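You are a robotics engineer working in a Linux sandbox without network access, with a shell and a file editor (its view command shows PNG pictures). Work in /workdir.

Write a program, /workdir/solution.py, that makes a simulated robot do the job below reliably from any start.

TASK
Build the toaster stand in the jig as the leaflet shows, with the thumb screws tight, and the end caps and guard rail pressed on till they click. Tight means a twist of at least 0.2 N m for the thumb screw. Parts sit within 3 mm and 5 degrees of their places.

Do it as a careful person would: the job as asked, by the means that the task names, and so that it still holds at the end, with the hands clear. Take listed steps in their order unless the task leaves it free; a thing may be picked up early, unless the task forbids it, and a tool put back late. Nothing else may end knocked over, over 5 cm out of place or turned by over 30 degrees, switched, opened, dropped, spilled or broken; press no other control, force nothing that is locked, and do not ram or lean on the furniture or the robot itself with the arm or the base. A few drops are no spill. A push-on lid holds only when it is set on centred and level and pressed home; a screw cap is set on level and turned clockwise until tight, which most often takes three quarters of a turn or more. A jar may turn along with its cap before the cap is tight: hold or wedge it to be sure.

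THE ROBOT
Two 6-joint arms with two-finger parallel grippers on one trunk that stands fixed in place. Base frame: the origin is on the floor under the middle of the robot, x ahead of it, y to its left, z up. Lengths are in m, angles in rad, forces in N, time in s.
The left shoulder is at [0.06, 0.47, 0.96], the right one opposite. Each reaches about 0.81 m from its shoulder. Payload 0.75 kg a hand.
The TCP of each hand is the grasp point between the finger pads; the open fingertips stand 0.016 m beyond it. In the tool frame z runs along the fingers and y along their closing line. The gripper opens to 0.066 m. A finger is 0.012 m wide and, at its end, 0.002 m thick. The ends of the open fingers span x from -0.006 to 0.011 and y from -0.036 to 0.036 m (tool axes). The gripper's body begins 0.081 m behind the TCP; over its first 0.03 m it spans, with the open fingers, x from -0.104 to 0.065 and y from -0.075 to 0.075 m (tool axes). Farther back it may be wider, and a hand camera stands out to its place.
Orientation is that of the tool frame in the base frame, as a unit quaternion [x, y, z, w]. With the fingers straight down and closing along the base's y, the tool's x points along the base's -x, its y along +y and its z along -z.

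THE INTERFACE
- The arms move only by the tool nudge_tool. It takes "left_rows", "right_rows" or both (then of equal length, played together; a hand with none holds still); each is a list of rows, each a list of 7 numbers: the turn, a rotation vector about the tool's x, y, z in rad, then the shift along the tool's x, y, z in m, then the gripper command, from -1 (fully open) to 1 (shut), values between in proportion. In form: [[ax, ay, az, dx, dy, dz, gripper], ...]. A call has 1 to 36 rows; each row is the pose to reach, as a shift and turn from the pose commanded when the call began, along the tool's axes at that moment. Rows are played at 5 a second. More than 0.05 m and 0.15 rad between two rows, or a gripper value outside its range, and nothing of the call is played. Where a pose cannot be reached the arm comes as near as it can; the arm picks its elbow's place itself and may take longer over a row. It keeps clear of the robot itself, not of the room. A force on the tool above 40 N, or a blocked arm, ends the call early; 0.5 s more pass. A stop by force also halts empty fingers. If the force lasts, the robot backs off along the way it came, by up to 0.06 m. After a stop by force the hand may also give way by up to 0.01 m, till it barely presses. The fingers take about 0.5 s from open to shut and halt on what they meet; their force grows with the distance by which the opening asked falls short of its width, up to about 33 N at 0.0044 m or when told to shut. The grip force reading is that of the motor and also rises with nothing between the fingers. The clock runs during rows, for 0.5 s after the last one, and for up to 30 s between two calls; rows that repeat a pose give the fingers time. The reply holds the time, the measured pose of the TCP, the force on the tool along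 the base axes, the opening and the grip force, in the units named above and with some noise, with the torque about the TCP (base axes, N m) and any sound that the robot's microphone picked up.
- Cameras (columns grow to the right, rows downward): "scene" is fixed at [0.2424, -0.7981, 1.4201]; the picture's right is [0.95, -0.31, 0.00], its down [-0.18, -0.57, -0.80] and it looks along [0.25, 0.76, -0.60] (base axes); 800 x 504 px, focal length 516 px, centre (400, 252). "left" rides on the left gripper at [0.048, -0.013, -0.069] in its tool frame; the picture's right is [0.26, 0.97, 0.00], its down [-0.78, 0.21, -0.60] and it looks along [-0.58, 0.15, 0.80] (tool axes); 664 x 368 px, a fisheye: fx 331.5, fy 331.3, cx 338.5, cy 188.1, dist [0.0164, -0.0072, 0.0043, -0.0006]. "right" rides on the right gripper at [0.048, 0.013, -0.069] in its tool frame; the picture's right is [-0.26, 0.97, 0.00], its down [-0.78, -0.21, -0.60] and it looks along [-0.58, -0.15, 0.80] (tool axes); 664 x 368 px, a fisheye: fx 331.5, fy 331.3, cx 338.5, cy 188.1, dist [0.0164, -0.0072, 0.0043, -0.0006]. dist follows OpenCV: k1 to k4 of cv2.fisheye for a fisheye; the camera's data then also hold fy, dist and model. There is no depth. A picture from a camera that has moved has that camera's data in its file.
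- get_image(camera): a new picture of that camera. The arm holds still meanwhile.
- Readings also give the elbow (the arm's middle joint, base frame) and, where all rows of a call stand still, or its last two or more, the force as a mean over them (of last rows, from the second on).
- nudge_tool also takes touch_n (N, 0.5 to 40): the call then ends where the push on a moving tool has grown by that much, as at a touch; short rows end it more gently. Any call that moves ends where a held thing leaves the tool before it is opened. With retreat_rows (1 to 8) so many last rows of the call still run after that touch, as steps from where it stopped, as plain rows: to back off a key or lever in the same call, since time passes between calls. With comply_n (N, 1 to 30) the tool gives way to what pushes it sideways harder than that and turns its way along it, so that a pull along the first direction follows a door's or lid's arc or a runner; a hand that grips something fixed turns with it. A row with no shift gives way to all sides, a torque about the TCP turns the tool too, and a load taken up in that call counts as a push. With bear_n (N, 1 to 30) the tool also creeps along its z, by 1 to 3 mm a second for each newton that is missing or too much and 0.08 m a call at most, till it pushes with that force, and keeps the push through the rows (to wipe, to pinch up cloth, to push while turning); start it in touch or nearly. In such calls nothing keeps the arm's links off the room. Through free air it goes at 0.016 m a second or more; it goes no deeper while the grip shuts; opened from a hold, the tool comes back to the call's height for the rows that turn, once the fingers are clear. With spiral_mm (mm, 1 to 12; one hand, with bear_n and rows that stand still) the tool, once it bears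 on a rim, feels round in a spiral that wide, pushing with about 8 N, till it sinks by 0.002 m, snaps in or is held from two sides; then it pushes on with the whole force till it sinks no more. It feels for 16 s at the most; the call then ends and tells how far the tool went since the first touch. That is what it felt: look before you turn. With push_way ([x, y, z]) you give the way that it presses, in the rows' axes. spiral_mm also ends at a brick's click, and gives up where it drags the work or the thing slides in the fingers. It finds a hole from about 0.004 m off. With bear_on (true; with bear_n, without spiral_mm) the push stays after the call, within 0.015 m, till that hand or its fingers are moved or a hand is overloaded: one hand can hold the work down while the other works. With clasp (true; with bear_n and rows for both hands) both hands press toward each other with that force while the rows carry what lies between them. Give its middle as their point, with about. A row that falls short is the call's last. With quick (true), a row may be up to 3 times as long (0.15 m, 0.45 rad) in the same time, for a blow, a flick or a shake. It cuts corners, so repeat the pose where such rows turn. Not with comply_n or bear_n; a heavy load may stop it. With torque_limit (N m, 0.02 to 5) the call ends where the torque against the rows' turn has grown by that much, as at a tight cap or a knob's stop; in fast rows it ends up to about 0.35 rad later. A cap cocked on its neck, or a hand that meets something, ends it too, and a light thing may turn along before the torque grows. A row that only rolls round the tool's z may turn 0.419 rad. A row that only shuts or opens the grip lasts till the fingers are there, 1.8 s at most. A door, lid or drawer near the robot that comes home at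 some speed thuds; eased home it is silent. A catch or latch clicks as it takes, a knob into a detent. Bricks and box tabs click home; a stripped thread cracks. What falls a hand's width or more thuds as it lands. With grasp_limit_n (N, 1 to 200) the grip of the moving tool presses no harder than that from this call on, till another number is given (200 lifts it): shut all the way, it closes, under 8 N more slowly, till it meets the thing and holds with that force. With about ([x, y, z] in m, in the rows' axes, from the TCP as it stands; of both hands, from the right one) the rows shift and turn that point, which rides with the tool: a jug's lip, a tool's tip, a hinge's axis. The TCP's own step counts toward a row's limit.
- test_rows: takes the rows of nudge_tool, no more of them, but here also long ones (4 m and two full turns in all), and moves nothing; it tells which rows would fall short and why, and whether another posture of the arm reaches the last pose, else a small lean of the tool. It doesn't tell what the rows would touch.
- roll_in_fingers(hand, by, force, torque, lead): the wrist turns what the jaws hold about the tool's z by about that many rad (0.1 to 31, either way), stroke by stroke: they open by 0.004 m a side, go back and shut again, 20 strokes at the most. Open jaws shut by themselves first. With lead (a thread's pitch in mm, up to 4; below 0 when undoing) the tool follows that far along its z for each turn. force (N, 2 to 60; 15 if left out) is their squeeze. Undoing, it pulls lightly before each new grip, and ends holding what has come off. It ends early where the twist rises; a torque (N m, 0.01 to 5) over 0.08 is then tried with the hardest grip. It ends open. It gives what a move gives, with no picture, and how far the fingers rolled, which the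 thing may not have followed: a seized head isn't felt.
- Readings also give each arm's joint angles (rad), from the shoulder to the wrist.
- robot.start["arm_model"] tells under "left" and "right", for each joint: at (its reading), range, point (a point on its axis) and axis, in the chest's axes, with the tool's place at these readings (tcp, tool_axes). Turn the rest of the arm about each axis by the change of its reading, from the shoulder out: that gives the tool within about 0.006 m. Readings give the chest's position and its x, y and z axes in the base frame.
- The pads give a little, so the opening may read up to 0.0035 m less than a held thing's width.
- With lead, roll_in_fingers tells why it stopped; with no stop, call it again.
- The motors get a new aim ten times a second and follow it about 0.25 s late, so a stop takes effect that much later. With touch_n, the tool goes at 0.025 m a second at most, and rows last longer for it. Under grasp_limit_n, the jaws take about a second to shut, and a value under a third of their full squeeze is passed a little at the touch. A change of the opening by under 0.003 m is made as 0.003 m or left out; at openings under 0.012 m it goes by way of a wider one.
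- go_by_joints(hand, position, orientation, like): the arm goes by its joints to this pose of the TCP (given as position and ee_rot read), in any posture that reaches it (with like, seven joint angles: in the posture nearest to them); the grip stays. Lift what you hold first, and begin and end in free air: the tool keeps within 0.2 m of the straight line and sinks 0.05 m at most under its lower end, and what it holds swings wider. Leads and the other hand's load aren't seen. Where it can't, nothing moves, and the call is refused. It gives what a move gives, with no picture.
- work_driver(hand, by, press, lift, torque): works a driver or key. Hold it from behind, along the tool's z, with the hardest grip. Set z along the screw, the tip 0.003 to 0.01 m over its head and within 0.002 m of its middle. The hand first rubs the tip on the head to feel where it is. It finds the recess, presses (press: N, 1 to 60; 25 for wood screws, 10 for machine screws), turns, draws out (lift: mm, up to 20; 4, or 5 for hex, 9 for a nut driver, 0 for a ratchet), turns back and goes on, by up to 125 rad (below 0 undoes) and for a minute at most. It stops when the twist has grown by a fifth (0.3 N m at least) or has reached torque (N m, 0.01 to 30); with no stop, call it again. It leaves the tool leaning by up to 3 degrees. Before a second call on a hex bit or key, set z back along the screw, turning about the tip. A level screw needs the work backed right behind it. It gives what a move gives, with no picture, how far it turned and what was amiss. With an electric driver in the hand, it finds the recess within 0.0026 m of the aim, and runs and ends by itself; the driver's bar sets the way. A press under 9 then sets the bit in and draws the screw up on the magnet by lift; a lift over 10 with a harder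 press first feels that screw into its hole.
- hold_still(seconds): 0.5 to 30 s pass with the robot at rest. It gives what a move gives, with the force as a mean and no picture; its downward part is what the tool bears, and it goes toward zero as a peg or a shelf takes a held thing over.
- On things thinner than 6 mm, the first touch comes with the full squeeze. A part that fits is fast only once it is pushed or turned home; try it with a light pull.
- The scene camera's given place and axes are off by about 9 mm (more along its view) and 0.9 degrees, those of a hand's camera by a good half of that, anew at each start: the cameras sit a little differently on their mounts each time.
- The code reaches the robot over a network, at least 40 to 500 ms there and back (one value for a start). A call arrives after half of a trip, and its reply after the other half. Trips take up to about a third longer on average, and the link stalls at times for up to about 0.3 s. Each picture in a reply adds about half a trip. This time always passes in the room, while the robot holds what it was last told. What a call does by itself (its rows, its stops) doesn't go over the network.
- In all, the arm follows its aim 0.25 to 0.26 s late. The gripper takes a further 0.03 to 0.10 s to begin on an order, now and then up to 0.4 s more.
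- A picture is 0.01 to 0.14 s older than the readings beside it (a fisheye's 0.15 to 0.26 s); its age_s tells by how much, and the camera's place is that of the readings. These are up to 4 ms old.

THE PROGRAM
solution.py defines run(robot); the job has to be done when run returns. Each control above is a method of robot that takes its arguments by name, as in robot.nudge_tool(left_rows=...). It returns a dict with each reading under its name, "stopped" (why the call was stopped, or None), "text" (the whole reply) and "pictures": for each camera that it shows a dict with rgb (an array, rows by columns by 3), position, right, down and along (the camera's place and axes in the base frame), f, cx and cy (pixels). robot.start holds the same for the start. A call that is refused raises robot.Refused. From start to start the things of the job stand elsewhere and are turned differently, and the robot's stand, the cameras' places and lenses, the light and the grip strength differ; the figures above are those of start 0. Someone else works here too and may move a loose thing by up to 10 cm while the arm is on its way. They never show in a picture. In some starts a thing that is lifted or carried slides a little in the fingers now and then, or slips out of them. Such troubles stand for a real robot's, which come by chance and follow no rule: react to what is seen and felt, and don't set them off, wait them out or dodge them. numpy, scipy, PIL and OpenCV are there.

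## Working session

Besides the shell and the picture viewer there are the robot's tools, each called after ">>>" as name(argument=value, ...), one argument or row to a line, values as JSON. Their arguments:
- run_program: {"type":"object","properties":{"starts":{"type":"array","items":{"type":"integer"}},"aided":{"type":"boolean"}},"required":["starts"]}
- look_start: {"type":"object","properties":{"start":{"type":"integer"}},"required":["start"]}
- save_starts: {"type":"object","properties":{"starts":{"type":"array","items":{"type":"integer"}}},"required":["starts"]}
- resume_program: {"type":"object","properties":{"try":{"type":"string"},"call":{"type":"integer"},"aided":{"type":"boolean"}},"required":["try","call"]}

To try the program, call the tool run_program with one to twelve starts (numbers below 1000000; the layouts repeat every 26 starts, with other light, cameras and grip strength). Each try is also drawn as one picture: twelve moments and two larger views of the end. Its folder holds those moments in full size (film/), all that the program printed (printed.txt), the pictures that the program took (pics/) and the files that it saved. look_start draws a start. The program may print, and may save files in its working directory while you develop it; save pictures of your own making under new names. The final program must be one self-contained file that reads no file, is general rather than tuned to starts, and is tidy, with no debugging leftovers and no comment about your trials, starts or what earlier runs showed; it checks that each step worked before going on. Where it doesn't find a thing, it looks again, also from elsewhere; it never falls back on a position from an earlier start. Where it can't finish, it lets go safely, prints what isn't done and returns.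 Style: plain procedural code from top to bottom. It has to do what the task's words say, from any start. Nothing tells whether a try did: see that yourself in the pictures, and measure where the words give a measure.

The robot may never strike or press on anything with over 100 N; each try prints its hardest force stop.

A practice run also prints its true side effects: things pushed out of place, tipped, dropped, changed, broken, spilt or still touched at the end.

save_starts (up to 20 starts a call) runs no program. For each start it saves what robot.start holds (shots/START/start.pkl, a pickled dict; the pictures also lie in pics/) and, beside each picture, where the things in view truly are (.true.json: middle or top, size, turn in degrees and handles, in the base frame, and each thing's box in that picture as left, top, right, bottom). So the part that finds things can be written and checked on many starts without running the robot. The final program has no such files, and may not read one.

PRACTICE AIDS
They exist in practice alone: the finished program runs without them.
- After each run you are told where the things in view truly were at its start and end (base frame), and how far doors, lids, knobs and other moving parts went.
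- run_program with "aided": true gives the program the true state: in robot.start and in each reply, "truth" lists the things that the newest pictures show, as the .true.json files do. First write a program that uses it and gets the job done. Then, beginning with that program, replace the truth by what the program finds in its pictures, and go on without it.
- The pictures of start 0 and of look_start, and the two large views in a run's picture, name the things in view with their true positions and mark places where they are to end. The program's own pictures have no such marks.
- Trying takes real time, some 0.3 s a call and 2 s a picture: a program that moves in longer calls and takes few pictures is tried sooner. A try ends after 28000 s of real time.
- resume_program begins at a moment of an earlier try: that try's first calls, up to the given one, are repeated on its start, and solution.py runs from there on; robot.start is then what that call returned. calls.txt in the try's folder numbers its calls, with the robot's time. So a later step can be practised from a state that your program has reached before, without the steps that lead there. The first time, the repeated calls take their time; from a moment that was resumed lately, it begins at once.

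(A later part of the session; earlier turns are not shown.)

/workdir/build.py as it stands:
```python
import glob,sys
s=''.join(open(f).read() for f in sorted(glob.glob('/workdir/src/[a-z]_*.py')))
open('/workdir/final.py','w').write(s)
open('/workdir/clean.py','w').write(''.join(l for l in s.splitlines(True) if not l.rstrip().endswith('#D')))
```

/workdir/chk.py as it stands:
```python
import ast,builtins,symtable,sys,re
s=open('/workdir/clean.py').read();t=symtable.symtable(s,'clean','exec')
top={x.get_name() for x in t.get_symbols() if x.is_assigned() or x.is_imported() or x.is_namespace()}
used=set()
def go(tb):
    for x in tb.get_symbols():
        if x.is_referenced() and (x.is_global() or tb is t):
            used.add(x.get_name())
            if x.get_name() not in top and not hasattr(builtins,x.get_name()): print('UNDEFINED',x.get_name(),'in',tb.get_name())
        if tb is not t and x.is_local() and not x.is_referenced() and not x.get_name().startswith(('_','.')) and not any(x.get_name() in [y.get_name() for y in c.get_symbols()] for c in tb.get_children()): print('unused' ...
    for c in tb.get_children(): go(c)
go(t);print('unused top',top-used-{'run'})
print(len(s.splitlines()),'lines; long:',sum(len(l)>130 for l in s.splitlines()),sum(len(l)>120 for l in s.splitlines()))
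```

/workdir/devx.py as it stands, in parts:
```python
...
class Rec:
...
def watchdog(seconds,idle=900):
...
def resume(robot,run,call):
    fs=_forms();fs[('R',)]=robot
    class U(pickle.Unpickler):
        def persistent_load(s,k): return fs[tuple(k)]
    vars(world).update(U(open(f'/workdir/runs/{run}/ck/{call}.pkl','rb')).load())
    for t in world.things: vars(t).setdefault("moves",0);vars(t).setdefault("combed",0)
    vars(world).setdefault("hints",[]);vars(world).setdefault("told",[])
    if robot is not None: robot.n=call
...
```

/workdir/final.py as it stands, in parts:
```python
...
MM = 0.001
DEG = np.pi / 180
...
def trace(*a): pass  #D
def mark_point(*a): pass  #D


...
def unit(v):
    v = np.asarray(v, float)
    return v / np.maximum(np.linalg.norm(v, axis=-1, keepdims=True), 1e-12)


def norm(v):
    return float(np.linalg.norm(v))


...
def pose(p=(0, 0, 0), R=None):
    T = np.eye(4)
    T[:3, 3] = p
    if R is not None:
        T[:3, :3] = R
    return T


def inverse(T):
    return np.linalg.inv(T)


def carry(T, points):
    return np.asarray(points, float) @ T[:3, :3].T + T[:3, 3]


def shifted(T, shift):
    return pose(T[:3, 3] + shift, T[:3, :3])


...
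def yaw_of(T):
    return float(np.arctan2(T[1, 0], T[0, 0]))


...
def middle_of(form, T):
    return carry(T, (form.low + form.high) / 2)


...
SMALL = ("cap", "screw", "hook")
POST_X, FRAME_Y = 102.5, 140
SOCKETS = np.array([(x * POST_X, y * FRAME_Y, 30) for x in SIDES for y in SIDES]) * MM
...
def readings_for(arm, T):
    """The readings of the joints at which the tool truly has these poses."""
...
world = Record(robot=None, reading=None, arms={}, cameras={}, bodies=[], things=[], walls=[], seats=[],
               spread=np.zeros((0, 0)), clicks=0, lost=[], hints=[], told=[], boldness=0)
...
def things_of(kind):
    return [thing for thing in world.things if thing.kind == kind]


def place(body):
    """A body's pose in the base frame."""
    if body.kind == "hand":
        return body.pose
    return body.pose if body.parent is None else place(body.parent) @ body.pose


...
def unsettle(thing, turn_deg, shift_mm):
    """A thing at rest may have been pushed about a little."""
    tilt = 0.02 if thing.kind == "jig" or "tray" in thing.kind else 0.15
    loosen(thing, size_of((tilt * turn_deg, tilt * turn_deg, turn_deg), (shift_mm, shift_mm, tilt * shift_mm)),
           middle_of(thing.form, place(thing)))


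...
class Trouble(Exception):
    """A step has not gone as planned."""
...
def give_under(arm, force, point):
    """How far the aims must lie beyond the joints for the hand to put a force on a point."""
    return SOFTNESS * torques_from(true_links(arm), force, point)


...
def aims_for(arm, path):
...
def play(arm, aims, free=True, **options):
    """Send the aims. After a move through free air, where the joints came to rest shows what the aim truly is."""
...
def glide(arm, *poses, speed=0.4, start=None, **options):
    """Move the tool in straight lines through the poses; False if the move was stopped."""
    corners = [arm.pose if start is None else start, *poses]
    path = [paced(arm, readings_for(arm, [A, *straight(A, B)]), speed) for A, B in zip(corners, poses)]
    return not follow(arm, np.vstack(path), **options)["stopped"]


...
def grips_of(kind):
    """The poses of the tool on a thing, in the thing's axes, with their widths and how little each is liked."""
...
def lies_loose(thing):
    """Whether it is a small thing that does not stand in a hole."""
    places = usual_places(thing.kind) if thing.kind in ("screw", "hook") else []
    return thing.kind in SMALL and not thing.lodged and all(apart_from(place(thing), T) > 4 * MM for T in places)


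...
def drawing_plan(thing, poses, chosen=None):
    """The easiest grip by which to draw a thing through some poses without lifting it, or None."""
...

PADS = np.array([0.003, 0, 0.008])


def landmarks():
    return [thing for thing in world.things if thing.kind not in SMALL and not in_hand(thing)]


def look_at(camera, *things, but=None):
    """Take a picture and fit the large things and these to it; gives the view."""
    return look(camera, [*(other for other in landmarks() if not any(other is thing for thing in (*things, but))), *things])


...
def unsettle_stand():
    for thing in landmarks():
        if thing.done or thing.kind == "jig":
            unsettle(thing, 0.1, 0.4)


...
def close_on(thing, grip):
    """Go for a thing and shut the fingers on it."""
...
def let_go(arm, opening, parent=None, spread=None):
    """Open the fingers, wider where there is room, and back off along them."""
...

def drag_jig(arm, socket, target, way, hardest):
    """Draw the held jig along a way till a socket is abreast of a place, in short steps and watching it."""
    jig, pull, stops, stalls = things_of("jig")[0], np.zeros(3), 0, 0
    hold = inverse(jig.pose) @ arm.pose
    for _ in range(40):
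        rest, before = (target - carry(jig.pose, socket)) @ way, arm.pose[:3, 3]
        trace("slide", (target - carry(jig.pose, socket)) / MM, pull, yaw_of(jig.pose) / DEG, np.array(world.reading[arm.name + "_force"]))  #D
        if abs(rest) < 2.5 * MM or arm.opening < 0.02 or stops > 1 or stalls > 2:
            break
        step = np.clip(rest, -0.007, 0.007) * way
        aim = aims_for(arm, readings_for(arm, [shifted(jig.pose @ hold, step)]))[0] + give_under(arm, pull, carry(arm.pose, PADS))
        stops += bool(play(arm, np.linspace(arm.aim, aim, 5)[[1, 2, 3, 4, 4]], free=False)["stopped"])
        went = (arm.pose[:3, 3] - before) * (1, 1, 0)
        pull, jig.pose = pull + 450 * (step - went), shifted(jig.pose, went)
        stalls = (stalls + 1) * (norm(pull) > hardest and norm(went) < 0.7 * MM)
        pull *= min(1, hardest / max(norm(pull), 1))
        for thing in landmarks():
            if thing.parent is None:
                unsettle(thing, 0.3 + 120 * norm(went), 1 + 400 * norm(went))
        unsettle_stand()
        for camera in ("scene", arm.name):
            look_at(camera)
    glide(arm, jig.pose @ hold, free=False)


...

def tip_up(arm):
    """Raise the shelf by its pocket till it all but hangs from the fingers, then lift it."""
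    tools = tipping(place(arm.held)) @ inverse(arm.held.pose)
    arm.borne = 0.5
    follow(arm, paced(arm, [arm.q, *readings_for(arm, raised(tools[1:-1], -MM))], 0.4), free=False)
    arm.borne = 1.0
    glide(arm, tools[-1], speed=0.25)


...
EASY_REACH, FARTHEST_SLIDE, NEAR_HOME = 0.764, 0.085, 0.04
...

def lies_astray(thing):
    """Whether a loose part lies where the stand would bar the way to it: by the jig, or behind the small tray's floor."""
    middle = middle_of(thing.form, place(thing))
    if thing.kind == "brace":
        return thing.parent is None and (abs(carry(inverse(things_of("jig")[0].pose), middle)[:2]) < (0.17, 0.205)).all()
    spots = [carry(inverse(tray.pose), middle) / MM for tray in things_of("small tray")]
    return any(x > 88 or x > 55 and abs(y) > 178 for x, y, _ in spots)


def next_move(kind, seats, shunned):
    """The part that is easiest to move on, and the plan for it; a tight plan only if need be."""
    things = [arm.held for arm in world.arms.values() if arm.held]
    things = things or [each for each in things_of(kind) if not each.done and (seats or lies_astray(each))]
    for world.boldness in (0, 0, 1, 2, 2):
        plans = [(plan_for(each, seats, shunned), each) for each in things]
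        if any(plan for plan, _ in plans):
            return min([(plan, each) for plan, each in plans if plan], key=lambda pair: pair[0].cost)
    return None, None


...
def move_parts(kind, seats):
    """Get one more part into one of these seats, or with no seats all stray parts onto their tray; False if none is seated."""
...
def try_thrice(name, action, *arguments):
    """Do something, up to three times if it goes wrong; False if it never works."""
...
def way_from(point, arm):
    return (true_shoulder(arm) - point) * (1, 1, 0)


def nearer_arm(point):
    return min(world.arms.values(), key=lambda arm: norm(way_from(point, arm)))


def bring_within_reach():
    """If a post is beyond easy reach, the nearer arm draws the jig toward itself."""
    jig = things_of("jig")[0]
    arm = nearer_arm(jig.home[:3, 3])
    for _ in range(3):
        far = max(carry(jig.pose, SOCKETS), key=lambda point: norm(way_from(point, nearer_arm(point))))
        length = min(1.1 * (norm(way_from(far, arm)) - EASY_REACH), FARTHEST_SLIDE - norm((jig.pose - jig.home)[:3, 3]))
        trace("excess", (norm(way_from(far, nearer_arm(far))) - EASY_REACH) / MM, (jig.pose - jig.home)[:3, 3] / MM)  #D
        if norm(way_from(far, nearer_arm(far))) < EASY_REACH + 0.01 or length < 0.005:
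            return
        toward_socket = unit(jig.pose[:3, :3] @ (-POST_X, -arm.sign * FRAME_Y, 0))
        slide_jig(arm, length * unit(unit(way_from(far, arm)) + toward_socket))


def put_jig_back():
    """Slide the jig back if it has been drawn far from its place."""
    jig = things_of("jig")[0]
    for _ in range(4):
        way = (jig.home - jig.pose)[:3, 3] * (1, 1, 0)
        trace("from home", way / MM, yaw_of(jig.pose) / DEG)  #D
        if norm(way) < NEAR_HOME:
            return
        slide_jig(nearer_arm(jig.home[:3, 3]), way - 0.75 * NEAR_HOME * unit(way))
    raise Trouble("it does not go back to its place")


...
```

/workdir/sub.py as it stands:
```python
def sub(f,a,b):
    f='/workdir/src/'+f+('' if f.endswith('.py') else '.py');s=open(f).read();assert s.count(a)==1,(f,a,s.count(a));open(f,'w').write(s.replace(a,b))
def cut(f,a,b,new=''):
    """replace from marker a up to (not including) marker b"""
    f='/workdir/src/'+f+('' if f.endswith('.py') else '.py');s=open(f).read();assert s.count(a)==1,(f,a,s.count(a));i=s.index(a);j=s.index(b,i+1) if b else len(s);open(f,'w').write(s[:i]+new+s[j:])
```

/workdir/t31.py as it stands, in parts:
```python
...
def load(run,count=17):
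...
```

```bash
cd /workdir && grep -v "bring\|view" runs/040_start149/log.txt | cut -c1-130; cat runs/040_start149/printed.txt
```

```text
448 758/1 excess 73.6 [0.0 0.0 0.0]
451 765/2 before jig 5 (0.84 427) 
453 767/2 before jig 5 (0.83 388) 
456 770/2 shut 27.5 of 28.0
456 770/2 slide [-57.8 -56.1 -0.0] [0.0 0.0 0.0] -0.44 [4.1 -2.1 1.9]
459 775/2 slide [-57.5 -55.7 -0.0] [0.1 -3.0 0.0] -0.34 [13.3 5.0 -5.4]
462 781/3 slide [-57.3 -55.6 -0.0] [0.2 -6.1 0.0] -0.30 [14.0 9.5 -14.0]
465 786/3 slide [-57.5 -55.7 -0.1] [0.1 -9.2 0.0] -0.30 [23.9 10.8 -14.4]
468 791/3 slide [-57.4 -55.5 -0.1] [0.1 -12.3 0.0] -0.32 [-4.7 12.6 2.0]
471 797/4 slide [-57.4 -55.6 -0.1] [0.1 -15.3 0.0] -0.30 [3.2 13.0 0.7]
474 803/4 slide [-57.4 -55.4 -0.1] [0.1 -18.4 0.0] -0.27 [20.1 16.8 -9.5]
477 809/5 slide [-57.4 -55.2 -0.1] [0.2 -21.4 0.0] -0.31 [17.0 20.5 -9.1]
480 814/5 slide [-57.3 -54.9 -0.1] [0.2 -24.3 0.0] -0.31 [-4.0 20.9 2.8]
481 818/5 !! nudge_tool stopped in row 5 (right hand): the arm was blocked; the commanded pose is now the measured one ()
483 820/6 slide [-57.7 -56.0 -0.1] [0.0 -28.0 0.0] -0.27 [2.0 0.4 -0.1]
484 823/6 !! nudge_tool stopped in row 5 (right hand): the arm was blocked; the commanded pose is now the measured one ()
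486 826/6 slide [-57.7 -55.9 -0.1] [-0.0 -31.0 0.0] -0.28 [3.6 0.5 0.4]
487 828/6 slide [-57.7 -55.9 -0.1] [0.0 0.0 0.0] -0.28 [4.3 2.0 -4.3]
490 833/6 slide [-56.0 -55.9 -0.1] [-2.2 -0.0 0.0] -0.52 [24.4 3.8 -22.0]
493 840/7 slide [-52.4 -56.6 -0.1] [-3.9 -0.3 0.0] -1.10 [17.6 5.9 -20.5]
496 847/7 slide [-47.7 -57.3 -0.1] [-4.8 -0.6 0.0] -1.77 [24.0 6.7 -20.2]
499 855/8 slide [-42.0 -58.1 -0.1] [-5.4 -0.9 0.0] -2.69 [26.1 6.2 -18.7]
502 863/8 slide [-37.3 -58.8 -0.1] [-6.4 -1.3 0.0] -3.44 [26.4 6.3 -19.0]
505 871/9 slide [-31.0 -59.6 -0.1] [-6.6 -1.6 0.0] -4.39 [26.3 5.9 -19.1]
508 884/9 slide [-25.3 -60.2 -0.1] [-7.1 -1.8 0.0] -5.22 [27.3 6.7 -18.0]
511 899/9 slide [-20.3 -60.5 -0.1] [-8.0 -2.0 0.0] -6.01 [27.5 7.2 -17.5]
514 914/10 slide [-14.6 -61.1 -0.0] [-8.5 -2.2 0.0] -6.86 [27.9 6.5 -17.9]
517 928/10 slide [-7.7 -61.5 -0.0] [-8.5 -2.3 0.0] -7.84 [26.7 7.0 -17.9]
520 942/11 slide [-2.2 -61.5 0.0] [-9.1 -2.2 0.0] -8.58 [26.9 7.3 -16.9]
524 951/11 excess 43.9 [-36.4 -11.5 -0.1]
526 953/11 before jig 5 (0.82 437) 
528 955/11 before jig 5 (0.81 386) 
530 958/11 shut 27.5 of 28.0
530 958/11 slide [-36.2 -29.7 -0.1] [0.0 0.0 0.0] -8.61 [-7.1 -3.1 7.3]
533 964/12 slide [-36.0 -29.5 -0.1] [0.1 -3.0 0.0] -8.64 [11.0 5.9 -7.0]
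536 973/12 slide [-35.8 -29.4 -0.1] [0.2 -6.1 0.0] -8.66 [19.7 9.5 -16.4]
539 983/13 slide [-35.8 -29.2 -0.1] [0.3 -9.1 0.0] -8.69 [9.6 12.7 -14.0]
542 992/13 slide [-35.8 -29.2 -0.1] [0.2 -12.2 0.0] -8.71 [11.8 14.6 -12.8]
545 1001/13 slide [-35.8 -29.0 -0.1] [0.2 -15.3 0.0] -8.69 [10.1 16.2 -11.7]
548 1007/14 slide [-35.8 -28.7 -0.1] [0.2 -18.3 0.0] -8.65 [9.3 18.1 -11.4]
551 1013/14 slide [-35.9 -28.6 -0.1] [0.1 -21.4 0.0] -8.68 [4.7 20.1 2.4]
554 1020/15 slide [-35.9 -28.5 -0.0] [0.1 -24.4 0.0] -8.67 [1.8 22.0 5.3]
557 1026/15 slide [-35.9 -28.4 -0.0] [0.1 -27.5 0.0] -8.66 [0.2 23.6 6.5]
558 1030/15 !! nudge_tool stopped in row 4 (right hand): the arm was blocked; the commanded pose is now the measured one ()
560 1032/16 slide [-35.9 -29.7 -0.0] [0.0 -31.4 0.0] -8.64 [-3.8 1.4 -0.3]
561 1036/16 !! nudge_tool stopped in row 5 (right hand): the arm was blocked; the commanded pose is now the measured one ()
563 1039/16 slide [-36.1 -29.8 -0.0] [0.0 -32.0 0.0] -8.71 [-3.2 0.7 0.3]
564 1042/16 slide [-36.1 -29.8 -0.0] [0.0 0.0 0.0] -8.71 [1.9 1.2 -2.3]
567 1047/16 slide [-35.9 -29.3 0.0] [-3.0 0.1 0.0] -8.61 [22.8 4.7 -23.4]
570 1060/17 slide [-32.4 -30.0 0.0] [-4.6 0.0 0.0] -9.21 [22.3 10.0 -22.7]
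573 1075/17 slide [-27.4 -30.9 0.0] [-5.5 -0.4 0.0] -9.90 [25.4 6.3 -22.3]
576 1088/18 slide [-23.1 -31.4 0.0] [-6.7 -0.6 0.0] -10.5 [26.5 6.9 -21.1]
579 1104/18 slide [-18.4 -32.1 0.1] [-7.7 -0.9 0.0] -11.1 [27.8 8.4 -20.6]
582 1119/19 slide [-13.8 -32.3 0.1] [-8.8 -0.9 0.0] -11.7 [27.4 8.3 -18.8]
585 1133/19 slide [-9.0 -32.6 0.1] [-9.7 -1.0 0.0] -12.3 [27.4 8.2 -18.2]
586 1146/19 !! nudge_tool None (heard: thud)
588 1150/19 slide [-2.9 -32.8 0.1] [-10.0 -1.1 0.0] -13.0 [27.5 7.7 -17.0]
591 1159/20 slide [-2.6 -32.8 0.1] [-11.1 -1.1 0.0] -13.0 [28.9 8.2 -2.9]
594 1170/20 slide [-1.7 -32.9 0.1] [-11.9 -1.1 0.0] -13.2 [27.8 8.1 0.4]
598 1178/20 excess 21.4 [-61.5 -18.4 -0.0]
600 1180/21 before jig 5 (0.84 410) 
602 1182/21 before jig 5 (0.83 387) 
604 1185/21 shut 27.5 of 28.0
604 1185/21 slide [-17.0 -12.6 -0.0] [0.0 0.0 0.0] -13.1 [-3.7 -2.9 5.9]
607 1191/21 slide [-16.6 -12.3 -0.0] [0.2 -3.0 0.0] -13.2 [12.5 6.6 -10.8]
610 1201/22 slide [-16.4 -12.5 -0.1] [0.3 -6.2 0.0] -13.2 [10.0 11.2 -14.9]
613 1210/22 slide [-16.5 -12.3 -0.1] [0.3 -9.2 0.0] -13.2 [11.3 12.8 -14.4]
616 1218/22 slide [-16.5 -12.2 -0.1] [0.3 -12.3 0.0] -13.2 [12.0 16.0 -14.7]
619 1227/23 slide [-16.5 -12.1 -0.1] [0.3 -15.4 0.0] -13.3 [9.7 17.3 -14.0]
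622 1240/23 slide [-16.6 -12.0 -0.1] [0.2 -18.4 0.0] -13.3 [10.6 18.4 -0.1]
625 1249/24 slide [-16.6 -11.8 -0.1] [0.2 -21.5 0.0] -13.2 [3.5 19.7 1.1]
628 1259/24 slide [-16.6 -11.7 -0.1] [0.2 -24.6 0.0] -13.2 [6.0 22.0 3.1]
631 1269/25 slide [-16.7 -11.6 -0.0] [0.1 -27.6 0.0] -13.3 [1.5 22.7 5.0]
634 1278/25 slide [-16.7 -11.4 -0.0] [0.1 -30.7 0.0] -13.2 [6.5 24.6 6.3]
635 1283/25 !! nudge_tool stopped in row 3 (right hand): the arm was blocked; the commanded pose is now the measured one ()
637 1286/25 slide [-16.7 -12.5 -0.0] [0.1 -32.0 0.0] -13.2 [-1.3 0.0 0.6]
638 1292/25 !! nudge_tool stopped in row 5 (right hand): the arm was blocked; the commanded pose is now the measured one ()
640 1295/26 slide [-16.6 -12.4 -0.0] [0.1 -32.0 0.0] -13.1 [-2.4 0.3 0.8]
641 1300/26 slide [-16.6 -12.4 -0.0] [0.0 0.0 0.0] -13.1 [-0.8 0.4 -1.7]
644 1309/26 slide [-16.5 -12.4 -0.0] [-3.0 0.1 0.0] -13.1 [22.3 7.0 -24.0]
647 1324/27 slide [-14.2 -12.7 -0.0] [-5.2 -0.1 0.0] -13.5 [23.4 9.1 -27.0]
650 1338/27 slide [-10.1 -12.8 -0.0] [-6.5 -0.2 0.0] -14.0 [23.9 8.3 -22.3]
653 1352/27 slide [-5.9 -13.4 0.0] [-7.7 -0.4 0.0] -14.5 [26.1 7.3 -21.5]
656 1364/28 slide [-1.4 -13.2 0.1] [-8.4 -0.2 0.0] -14.9 [21.2 9.4 -20.1]
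660 1370/28 CK slid
660 1370/28 jig [576.4 -159.8 740.2] -14.9
660 1370/28 frame tray [554.4 -516.3 740.9] -3.89
660 1370/28 shelf tray [569.4 173.7 740.7] -0.41
660 1370/28 small tray [369.5 -108.8 739.9] -14.9
```

View /workdir/runs/040_start149/film.png

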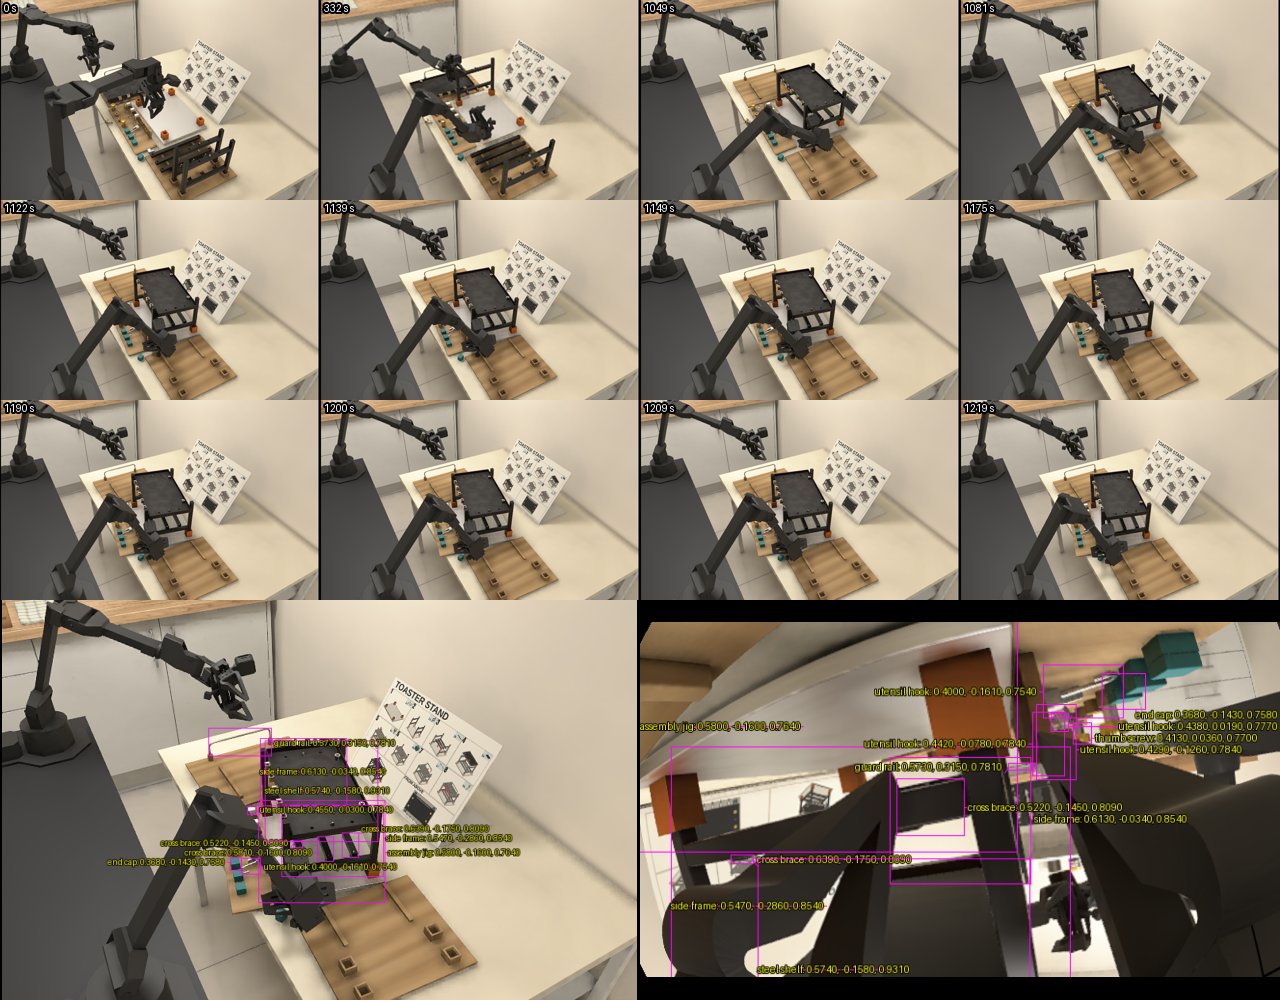

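```bash
cd /workdir && cat > t88.py <<'E'
exec(open('/workdir/final.py').read());exec(open('/workdir/devx.py').read())
LOG=open('/tmp/l.txt','w')
import glob
for run in ('039_start149','039_start142','039_start112'):
    cks=sorted(int(os.path.basename(p)[:-4]) for p in glob.glob(f'runs/{run}/ck/*.pkl'))
    resume(None,run,cks[0]);tray=things_of('small tray')[0];jig=things_of('jig')[0]
    print(run,cks[0],'jig',jig.pose[:3,3]/MM,[(t.kind,np.round(t.pose[:2,3]/MM)) for t in world.things if 'tray' in t.kind])
    for t in world.things:
        if t.kind in SMALL: print('  ',t.kind,np.round(carry(inverse(tray.pose),middle_of(t.form,place(t)))/MM),t.parent and t.parent.kind,lies_loose(t))
E
python t88.py; cat > t89.py <<'E'
import json,numpy as np,cv2
for s in (19,12):
    j=json.load(open(f'shots/{s}/pics/000_scene.json'));im=cv2.imread(f'shots/{s}/pics/000_scene.png')
    if s==19: print(j)
    p=np.array(j['position']);R=np.array([j['right'],j['down'],j['along']])
    xs=np.arange(.25,.85,.001);ys=np.arange(.35,-.75,-.001)
    P=np.stack([*np.meshgrid(xs[::-1],ys,indexing='ij'),np.full((len(xs),len(ys)),.74)],-1)
    c=(P-p)@R.T;u=(c[...,0]/c[...,2]*j['f']+j['cx']).astype(np.float32);v=(c[...,1]/c[...,2]*j['f']+j['cy']).astype(np.float32)
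    o=cv2.remap(im,u,v,cv2.INTER_CUBIC)
    for x in (.3,.35,.4): cv2.line(o,(0,int((.849-x)*1000)),(60,int((.849-x)*1000)),(0,0,255),1);cv2.putText(o,str(x),(62,int((.849-x)*1000)),0,.5,(0,0,255))
    cv2.imwrite(f'v/top{s}.png',o)
cv2.imwrite('v/c.png',np.vstack([cv2.imread(f'v/top{s}.png')[250:] for s in (19,12)]))
E
python t89.py
```

```text
039_start149 42 jig [ 649.392 -138.979  740.016] [('frame tray', array([ 560., -500.])), ('shelf tray', array([569., 174.])), ('small tray', array([ 407., -127.]))]
   cap [  -0. -116.   17.] small tray True
   cap [ -0. -74.  17.] small tray True
   cap [ -0. -33.  16.] small tray True
   cap [ -10. -204.   11.] None True
   screw [ 76. 139.  18.] small tray True
   screw [ 0. 15. 30.] small tray False
   screw [  1. 154.  30.] small tray False
   screw [-53.  80.   9.] None True
   hook [ 35. -41.  13.] small tray True
   hook [  64. -181.    9.] None True
   hook [58. 50. 43.] small tray False
   hook [ 57. 100.  43.] small tray False
   hook [57.  0. 44.] small tray False
039_start142 38 jig [ 657.293 -188.976  740.011] [('frame tray', array([ 571., -560.])), ('shelf tray', array([566., 114.])), ('small tray', array([ 414., -189.]))]
   cap [   0. -116.   17.] small tray True
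   cap [ -16. -161.   18.] small tray True
   cap [  0. -74.  17.] small tray True
   cap [  0. -32.  17.] small tray True
   screw [ 46. 138.  18.] small tray True
   screw [ 0. 61. 30.] small tray False
   screw [ 1. 15. 30.] small tray False
   screw [  0. 108.  30.] small tray False
   hook [ 35. -23.  14.] small tray True
   hook [  52. -166.   14.] None True
   hook [58. 50. 43.] small tray False
   hook [109.  87.  28.] None True
   hook [110. -13.  26.] None True
039_start112 39 jig [ 602.931 -141.367  740.027] [('frame tray', array([ 518., -513.])), ('shelf tray', array([523., 166.])), ('small tray', array([ 360., -142.]))]
   cap [  -0. -116.   17.] small tray True
   cap [ -0. -74.  17.] small tray True
   cap [ -0. -32.  17.] small tray True
   cap [ -29. -193.   10.] None True
   screw [ 19. 129.  18.] small tray True
   screw [ 0. 62. 30.] small tray False
   screw [ 0. 16. 30.] small tray False
   screw [  0. 154.  30.] small tray False
   hook [ 54. 139.  14.] small tray True
   hook [  52. -141.   14.] small tray True
   hook [61.  6. 13.] small tray True
   hook [ 58. -50.  43.] small tray False
   hook [  58. -100.   43.] small tray False
{'position': [0.0336, -1.0628, 1.6688], 'right': [0.8633, -0.5047, 0.0], 'down': [-0.3038, -0.5197, -0.7985], 'along': [0.403, 0.6894, -0.6019], 'f': 692.4, 'cx': 400.0, 'cy': 252.0, 'age_s': 0.06}
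```

View /workdir/v/c.png

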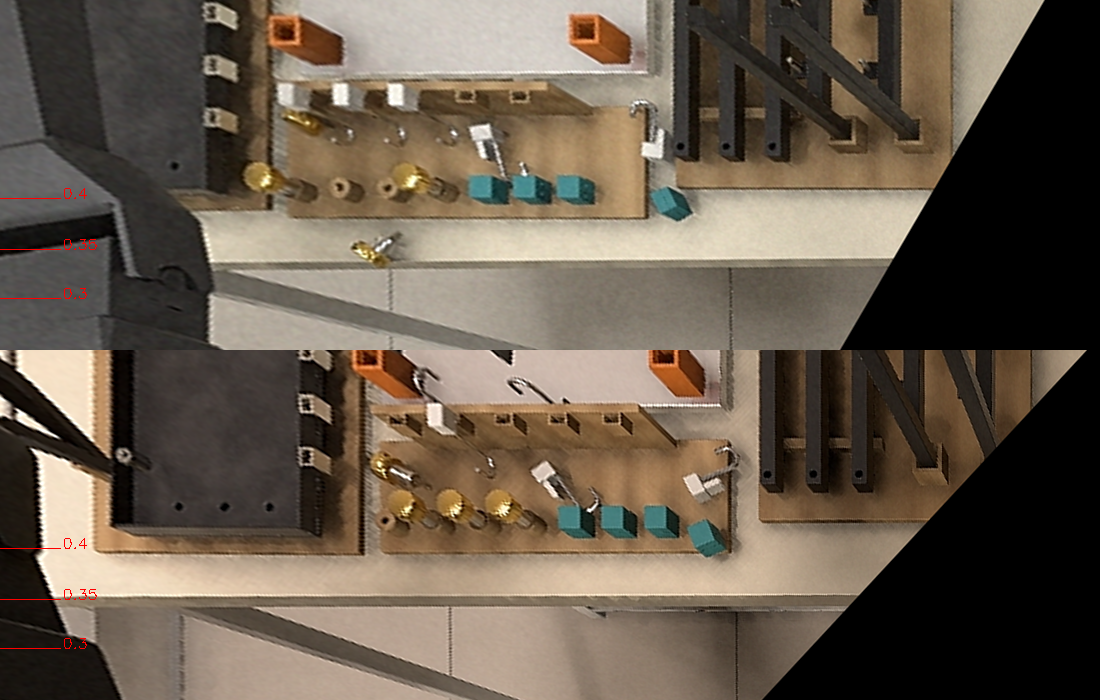

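```bash
cd /workdir && python - <<'E'
exec(open('sub.py').read())
cut('l_hands','def drag_jig(arm, socket, target, way, hardest):','def tip_up(arm):','''def drag_jig(arm, socket, target):
    """Draw the held jig along till a socket is at a place: in short steps, bearing some of its weight, and watching it."""
    jig, pull, stops, stalls = things_of("jig")[0], np.zeros(3), 0, 0
    hold = inverse(jig.pose) @ arm.pose
    for _ in range(40):
        rest, before = (target - carry(jig.pose, socket)) * (1, 1, 0), arm.pose[:3, 3]
        trace("slide", rest / MM, pull, yaw_of(jig.pose) / DEG, np.array(world.reading[arm.name + "_force"]), (arm.pose - jig.pose @ hold)[2, 3] / MM)  #D
        if norm(rest) < 3.5 * MM or arm.opening < 0.02 or stops > 1 or stalls > 2:
            break
        step = min(norm(rest), 0.007) * unit(rest)
        aim = aims_for(arm, readings_for(arm, [shifted(jig.pose @ hold, step)]))[0]
        aim += give_under(arm, pull + JIG_LIFT * Z, carry(arm.pose, PADS))
        stops += bool(play(arm, np.linspace(arm.aim, aim, 5)[[1, 2, 3, 4, 4]], free=False)["stopped"])
        went = (arm.pose[:3, 3] - before) * (1, 1, 0)
        pull, jig.pose = pull + 450 * (step - went), shifted(jig.pose, went)
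        stalls = (stalls + 1) * (norm(pull) > JIG_PULL and norm(went) < 0.7 * MM)
        pull *= min(1, JIG_PULL / max(norm(pull), 1))
        for thing in landmarks():
            if thing.parent is None:
                unsettle(thing, 0.3 + 120 * norm(went), 1 + 400 * norm(went))
        unsettle_stand()
        for camera in ("scene", arm.name):
            look_at(camera)
    glide(arm, jig.pose @ hold, free=False)


def slide_jig(arm, shift):
    """Slide the jig by the front socket on this arm's side."""
    jig, socket = things_of("jig")[0], np.array([-POST_X, -arm.sign * FRAME_Y, 30]) * MM
    for world.boldness in range(3):
        if plan := drawing_plan(jig, [jig.pose], grips_of("jig").tools[:, 1, 3] * socket[1] > 0):
            break
    else:
        raise Trouble("its socket is out of reach")
    arm, target = plan.first.arm, carry(jig.pose, socket) + shift
    close_on(jig, plan.first)
    drag_jig(arm, socket, target)
    let_go(arm, plan.first.width + 2 * plan.first.margin)
    unsettle(jig, 0.3, 1)
    look_at(arm.name)


''')
sub('l_hands','PADS = np.array([0.003, 0, 0.008])\n','PADS = np.array([0.003, 0, 0.008])\nJIG_LIFT, JIG_PULL = 13, 23\n')
cut('z_job','def bring_within_reach():','def put_jig_back():','''def farthest_post():
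    """The post that is farthest from both arms, and by how much it is beyond easy reach."""
    posts = carry(things_of("jig")[0].pose, SOCKETS)
    distances = [norm(way_from(post, nearer_arm(post))) for post in posts]
    return posts[np.argmax(distances)], max(distances) - EASY_REACH


def bring_within_reach():
    """If a post is beyond easy reach, the nearer arm draws the jig toward itself."""
    jig = things_of("jig")[0]
    arm = nearer_arm(jig.home[:3, 3])
    for _ in range(3):
        post, excess = farthest_post()
        length = min(1.1 * (norm(way_from(post, arm)) - EASY_REACH), FARTHEST_SLIDE - norm((jig.pose - jig.home)[:3, 3]))
        trace("excess", excess / MM, (jig.pose - jig.home)[:3, 3] / MM)  #D
        if excess < 0.01 or length < 0.005:
            return
        toward_socket = unit(jig.pose[:3, :3] @ (-POST_X, -arm.sign * FRAME_Y, 0))
        slide_jig(arm, length * unit(unit(way_from(post, arm)) + 2 * toward_socket))


''')
cut('z_job','def lies_astray(thing):','def next_move(','''def lies_astray(thing):
    """Whether a loose part lies where the stand would bar the way to it, or where the small tray may be pushed."""
    middle = middle_of(thing.form, place(thing))
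    if thing.kind == "brace":
        return thing.parent is None and (abs(carry(inverse(things_of("jig")[0].pose), middle)[:2]) < (0.17, 0.205)).all()
    spots, pushed = [carry(inverse(tray.pose), middle) / MM for tray in things_of("small tray")], farthest_post()[1] > 0.045
    return any(x > 88 or x > 55 and abs(y) > 178 or pushed and x < -28 and abs(y) < 185 for x, y, _ in spots)


''')
E
python build.py; python chk.py | grep -v '^unused '; cat > solution.py <<'E'
exec(open('/workdir/final.py').read());exec(open('/workdir/devx.py').read())
def run(robot):
    watchdog(1800);resume(Rec(robot),'039_start149',448)
    jig=things_of('jig')[0];jig.home=jig.pose.copy()
    move_parts('screw',[])
    try_thrice("jig", bring_within_reach)
    mark_point('slid')
    for t in world.things:
        if 'tray' in t.kind or t is jig: trace(t.kind,t.pose[:3,3]/MM,yaw_of(t.pose)/DEG)
    try_thrice("jig", put_jig_back)
E
```

```text
3510 lines; long: 32 102
```

>>> resume_program(
  try="039_start149",
  call=448,
)

```text
start 149: the program ran to its end; ended at 1616 s after 345 calls; force stops 6, the hardest at 40 N; side effects: none; picture: runs/041_start149/film.png
truly, at the start (base frame, m): assembly jig middle [0.653, -0.14, 0.764], turned -90.0 degrees; side frame middle [0.565, -0.501, 0.851], turned 90.0 degrees; side frame middle [0.565, -0.566, 0.851], turned 90.0 degrees; cross brace middle [0.567, -0.359, 0.764], turned 0.0 degrees; cross brace middle [0.566, -0.403, 0.764], turned 0.0 degrees; cross brace middle [0.566, -0.447, 0.764], turned 0.0 degrees; steel shelf middle [0.573, 0.172, 0.77], turned 0.0 degrees; utensil hook middle [0.47, -0.03, 0.784], turned -90.0 degrees; utensil hook middle [0.469, -0.08, 0.784], turned -90.0 degrees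; utensil hook middle [0.469, -0.13, 0.784], turned -90.0 degrees; utensil hook middle [0.446, -0.171, 0.754], turned 9.0 degrees; utensil hook middle [0.473, -0.31, 0.749], turned 73.0 degrees; guard rail middle [0.573, 0.315, 0.781], turned 0.0 degrees; thumb screw middle [0.413, 0.024, 0.77], turned -90.0 degrees; end cap middle [0.411, -0.161, 0.758], turned -90.0 degrees; thumb screw middle [0.488, 0.008, 0.758], turned 12.0 degrees
truly, at the end (base frame, m): assembly jig middle [0.65, -0.139, 0.764], turned -91.0 degrees; side frame middle [0.653, -0.009, 0.854], turned -91.0 degrees; side frame middle [0.648, -0.269, 0.854], turned 89.0 degrees; cross brace middle [0.591, -0.138, 0.809], turned 89.0 degrees; cross brace middle [0.651, -0.138, 0.809], turned 89.0 degrees; cross brace middle [0.711, -0.14, 0.809], turned 89.0 degrees; steel shelf middle [0.644, -0.139, 0.931], turned -91.0 degrees; utensil hook middle [0.47, -0.03, 0.784], turned -90.0 degrees; utensil hook middle [0.469, -0.08, 0.784], turned -90.0 degrees; utensil hook middle [0.469, -0.13, 0.784], turned -90.0 degrees; utensil hook middle [0.446, -0.171, 0.754], turned 9.0 degrees; utensil hook middle [0.442, 0.013, 0.777], turned -19.0 degrees; guard rail middle [0.573, 0.315, 0.781], turned 0.0 degrees; thumb screw middle [0.413, 0.024, 0.77], turned -90.0 degrees; end cap middle [0.411, -0.161, 0.758], turned -90.0 degrees; thumb screw middle [0.488, 0.008, 0.758], turned 12.0 degrees
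```

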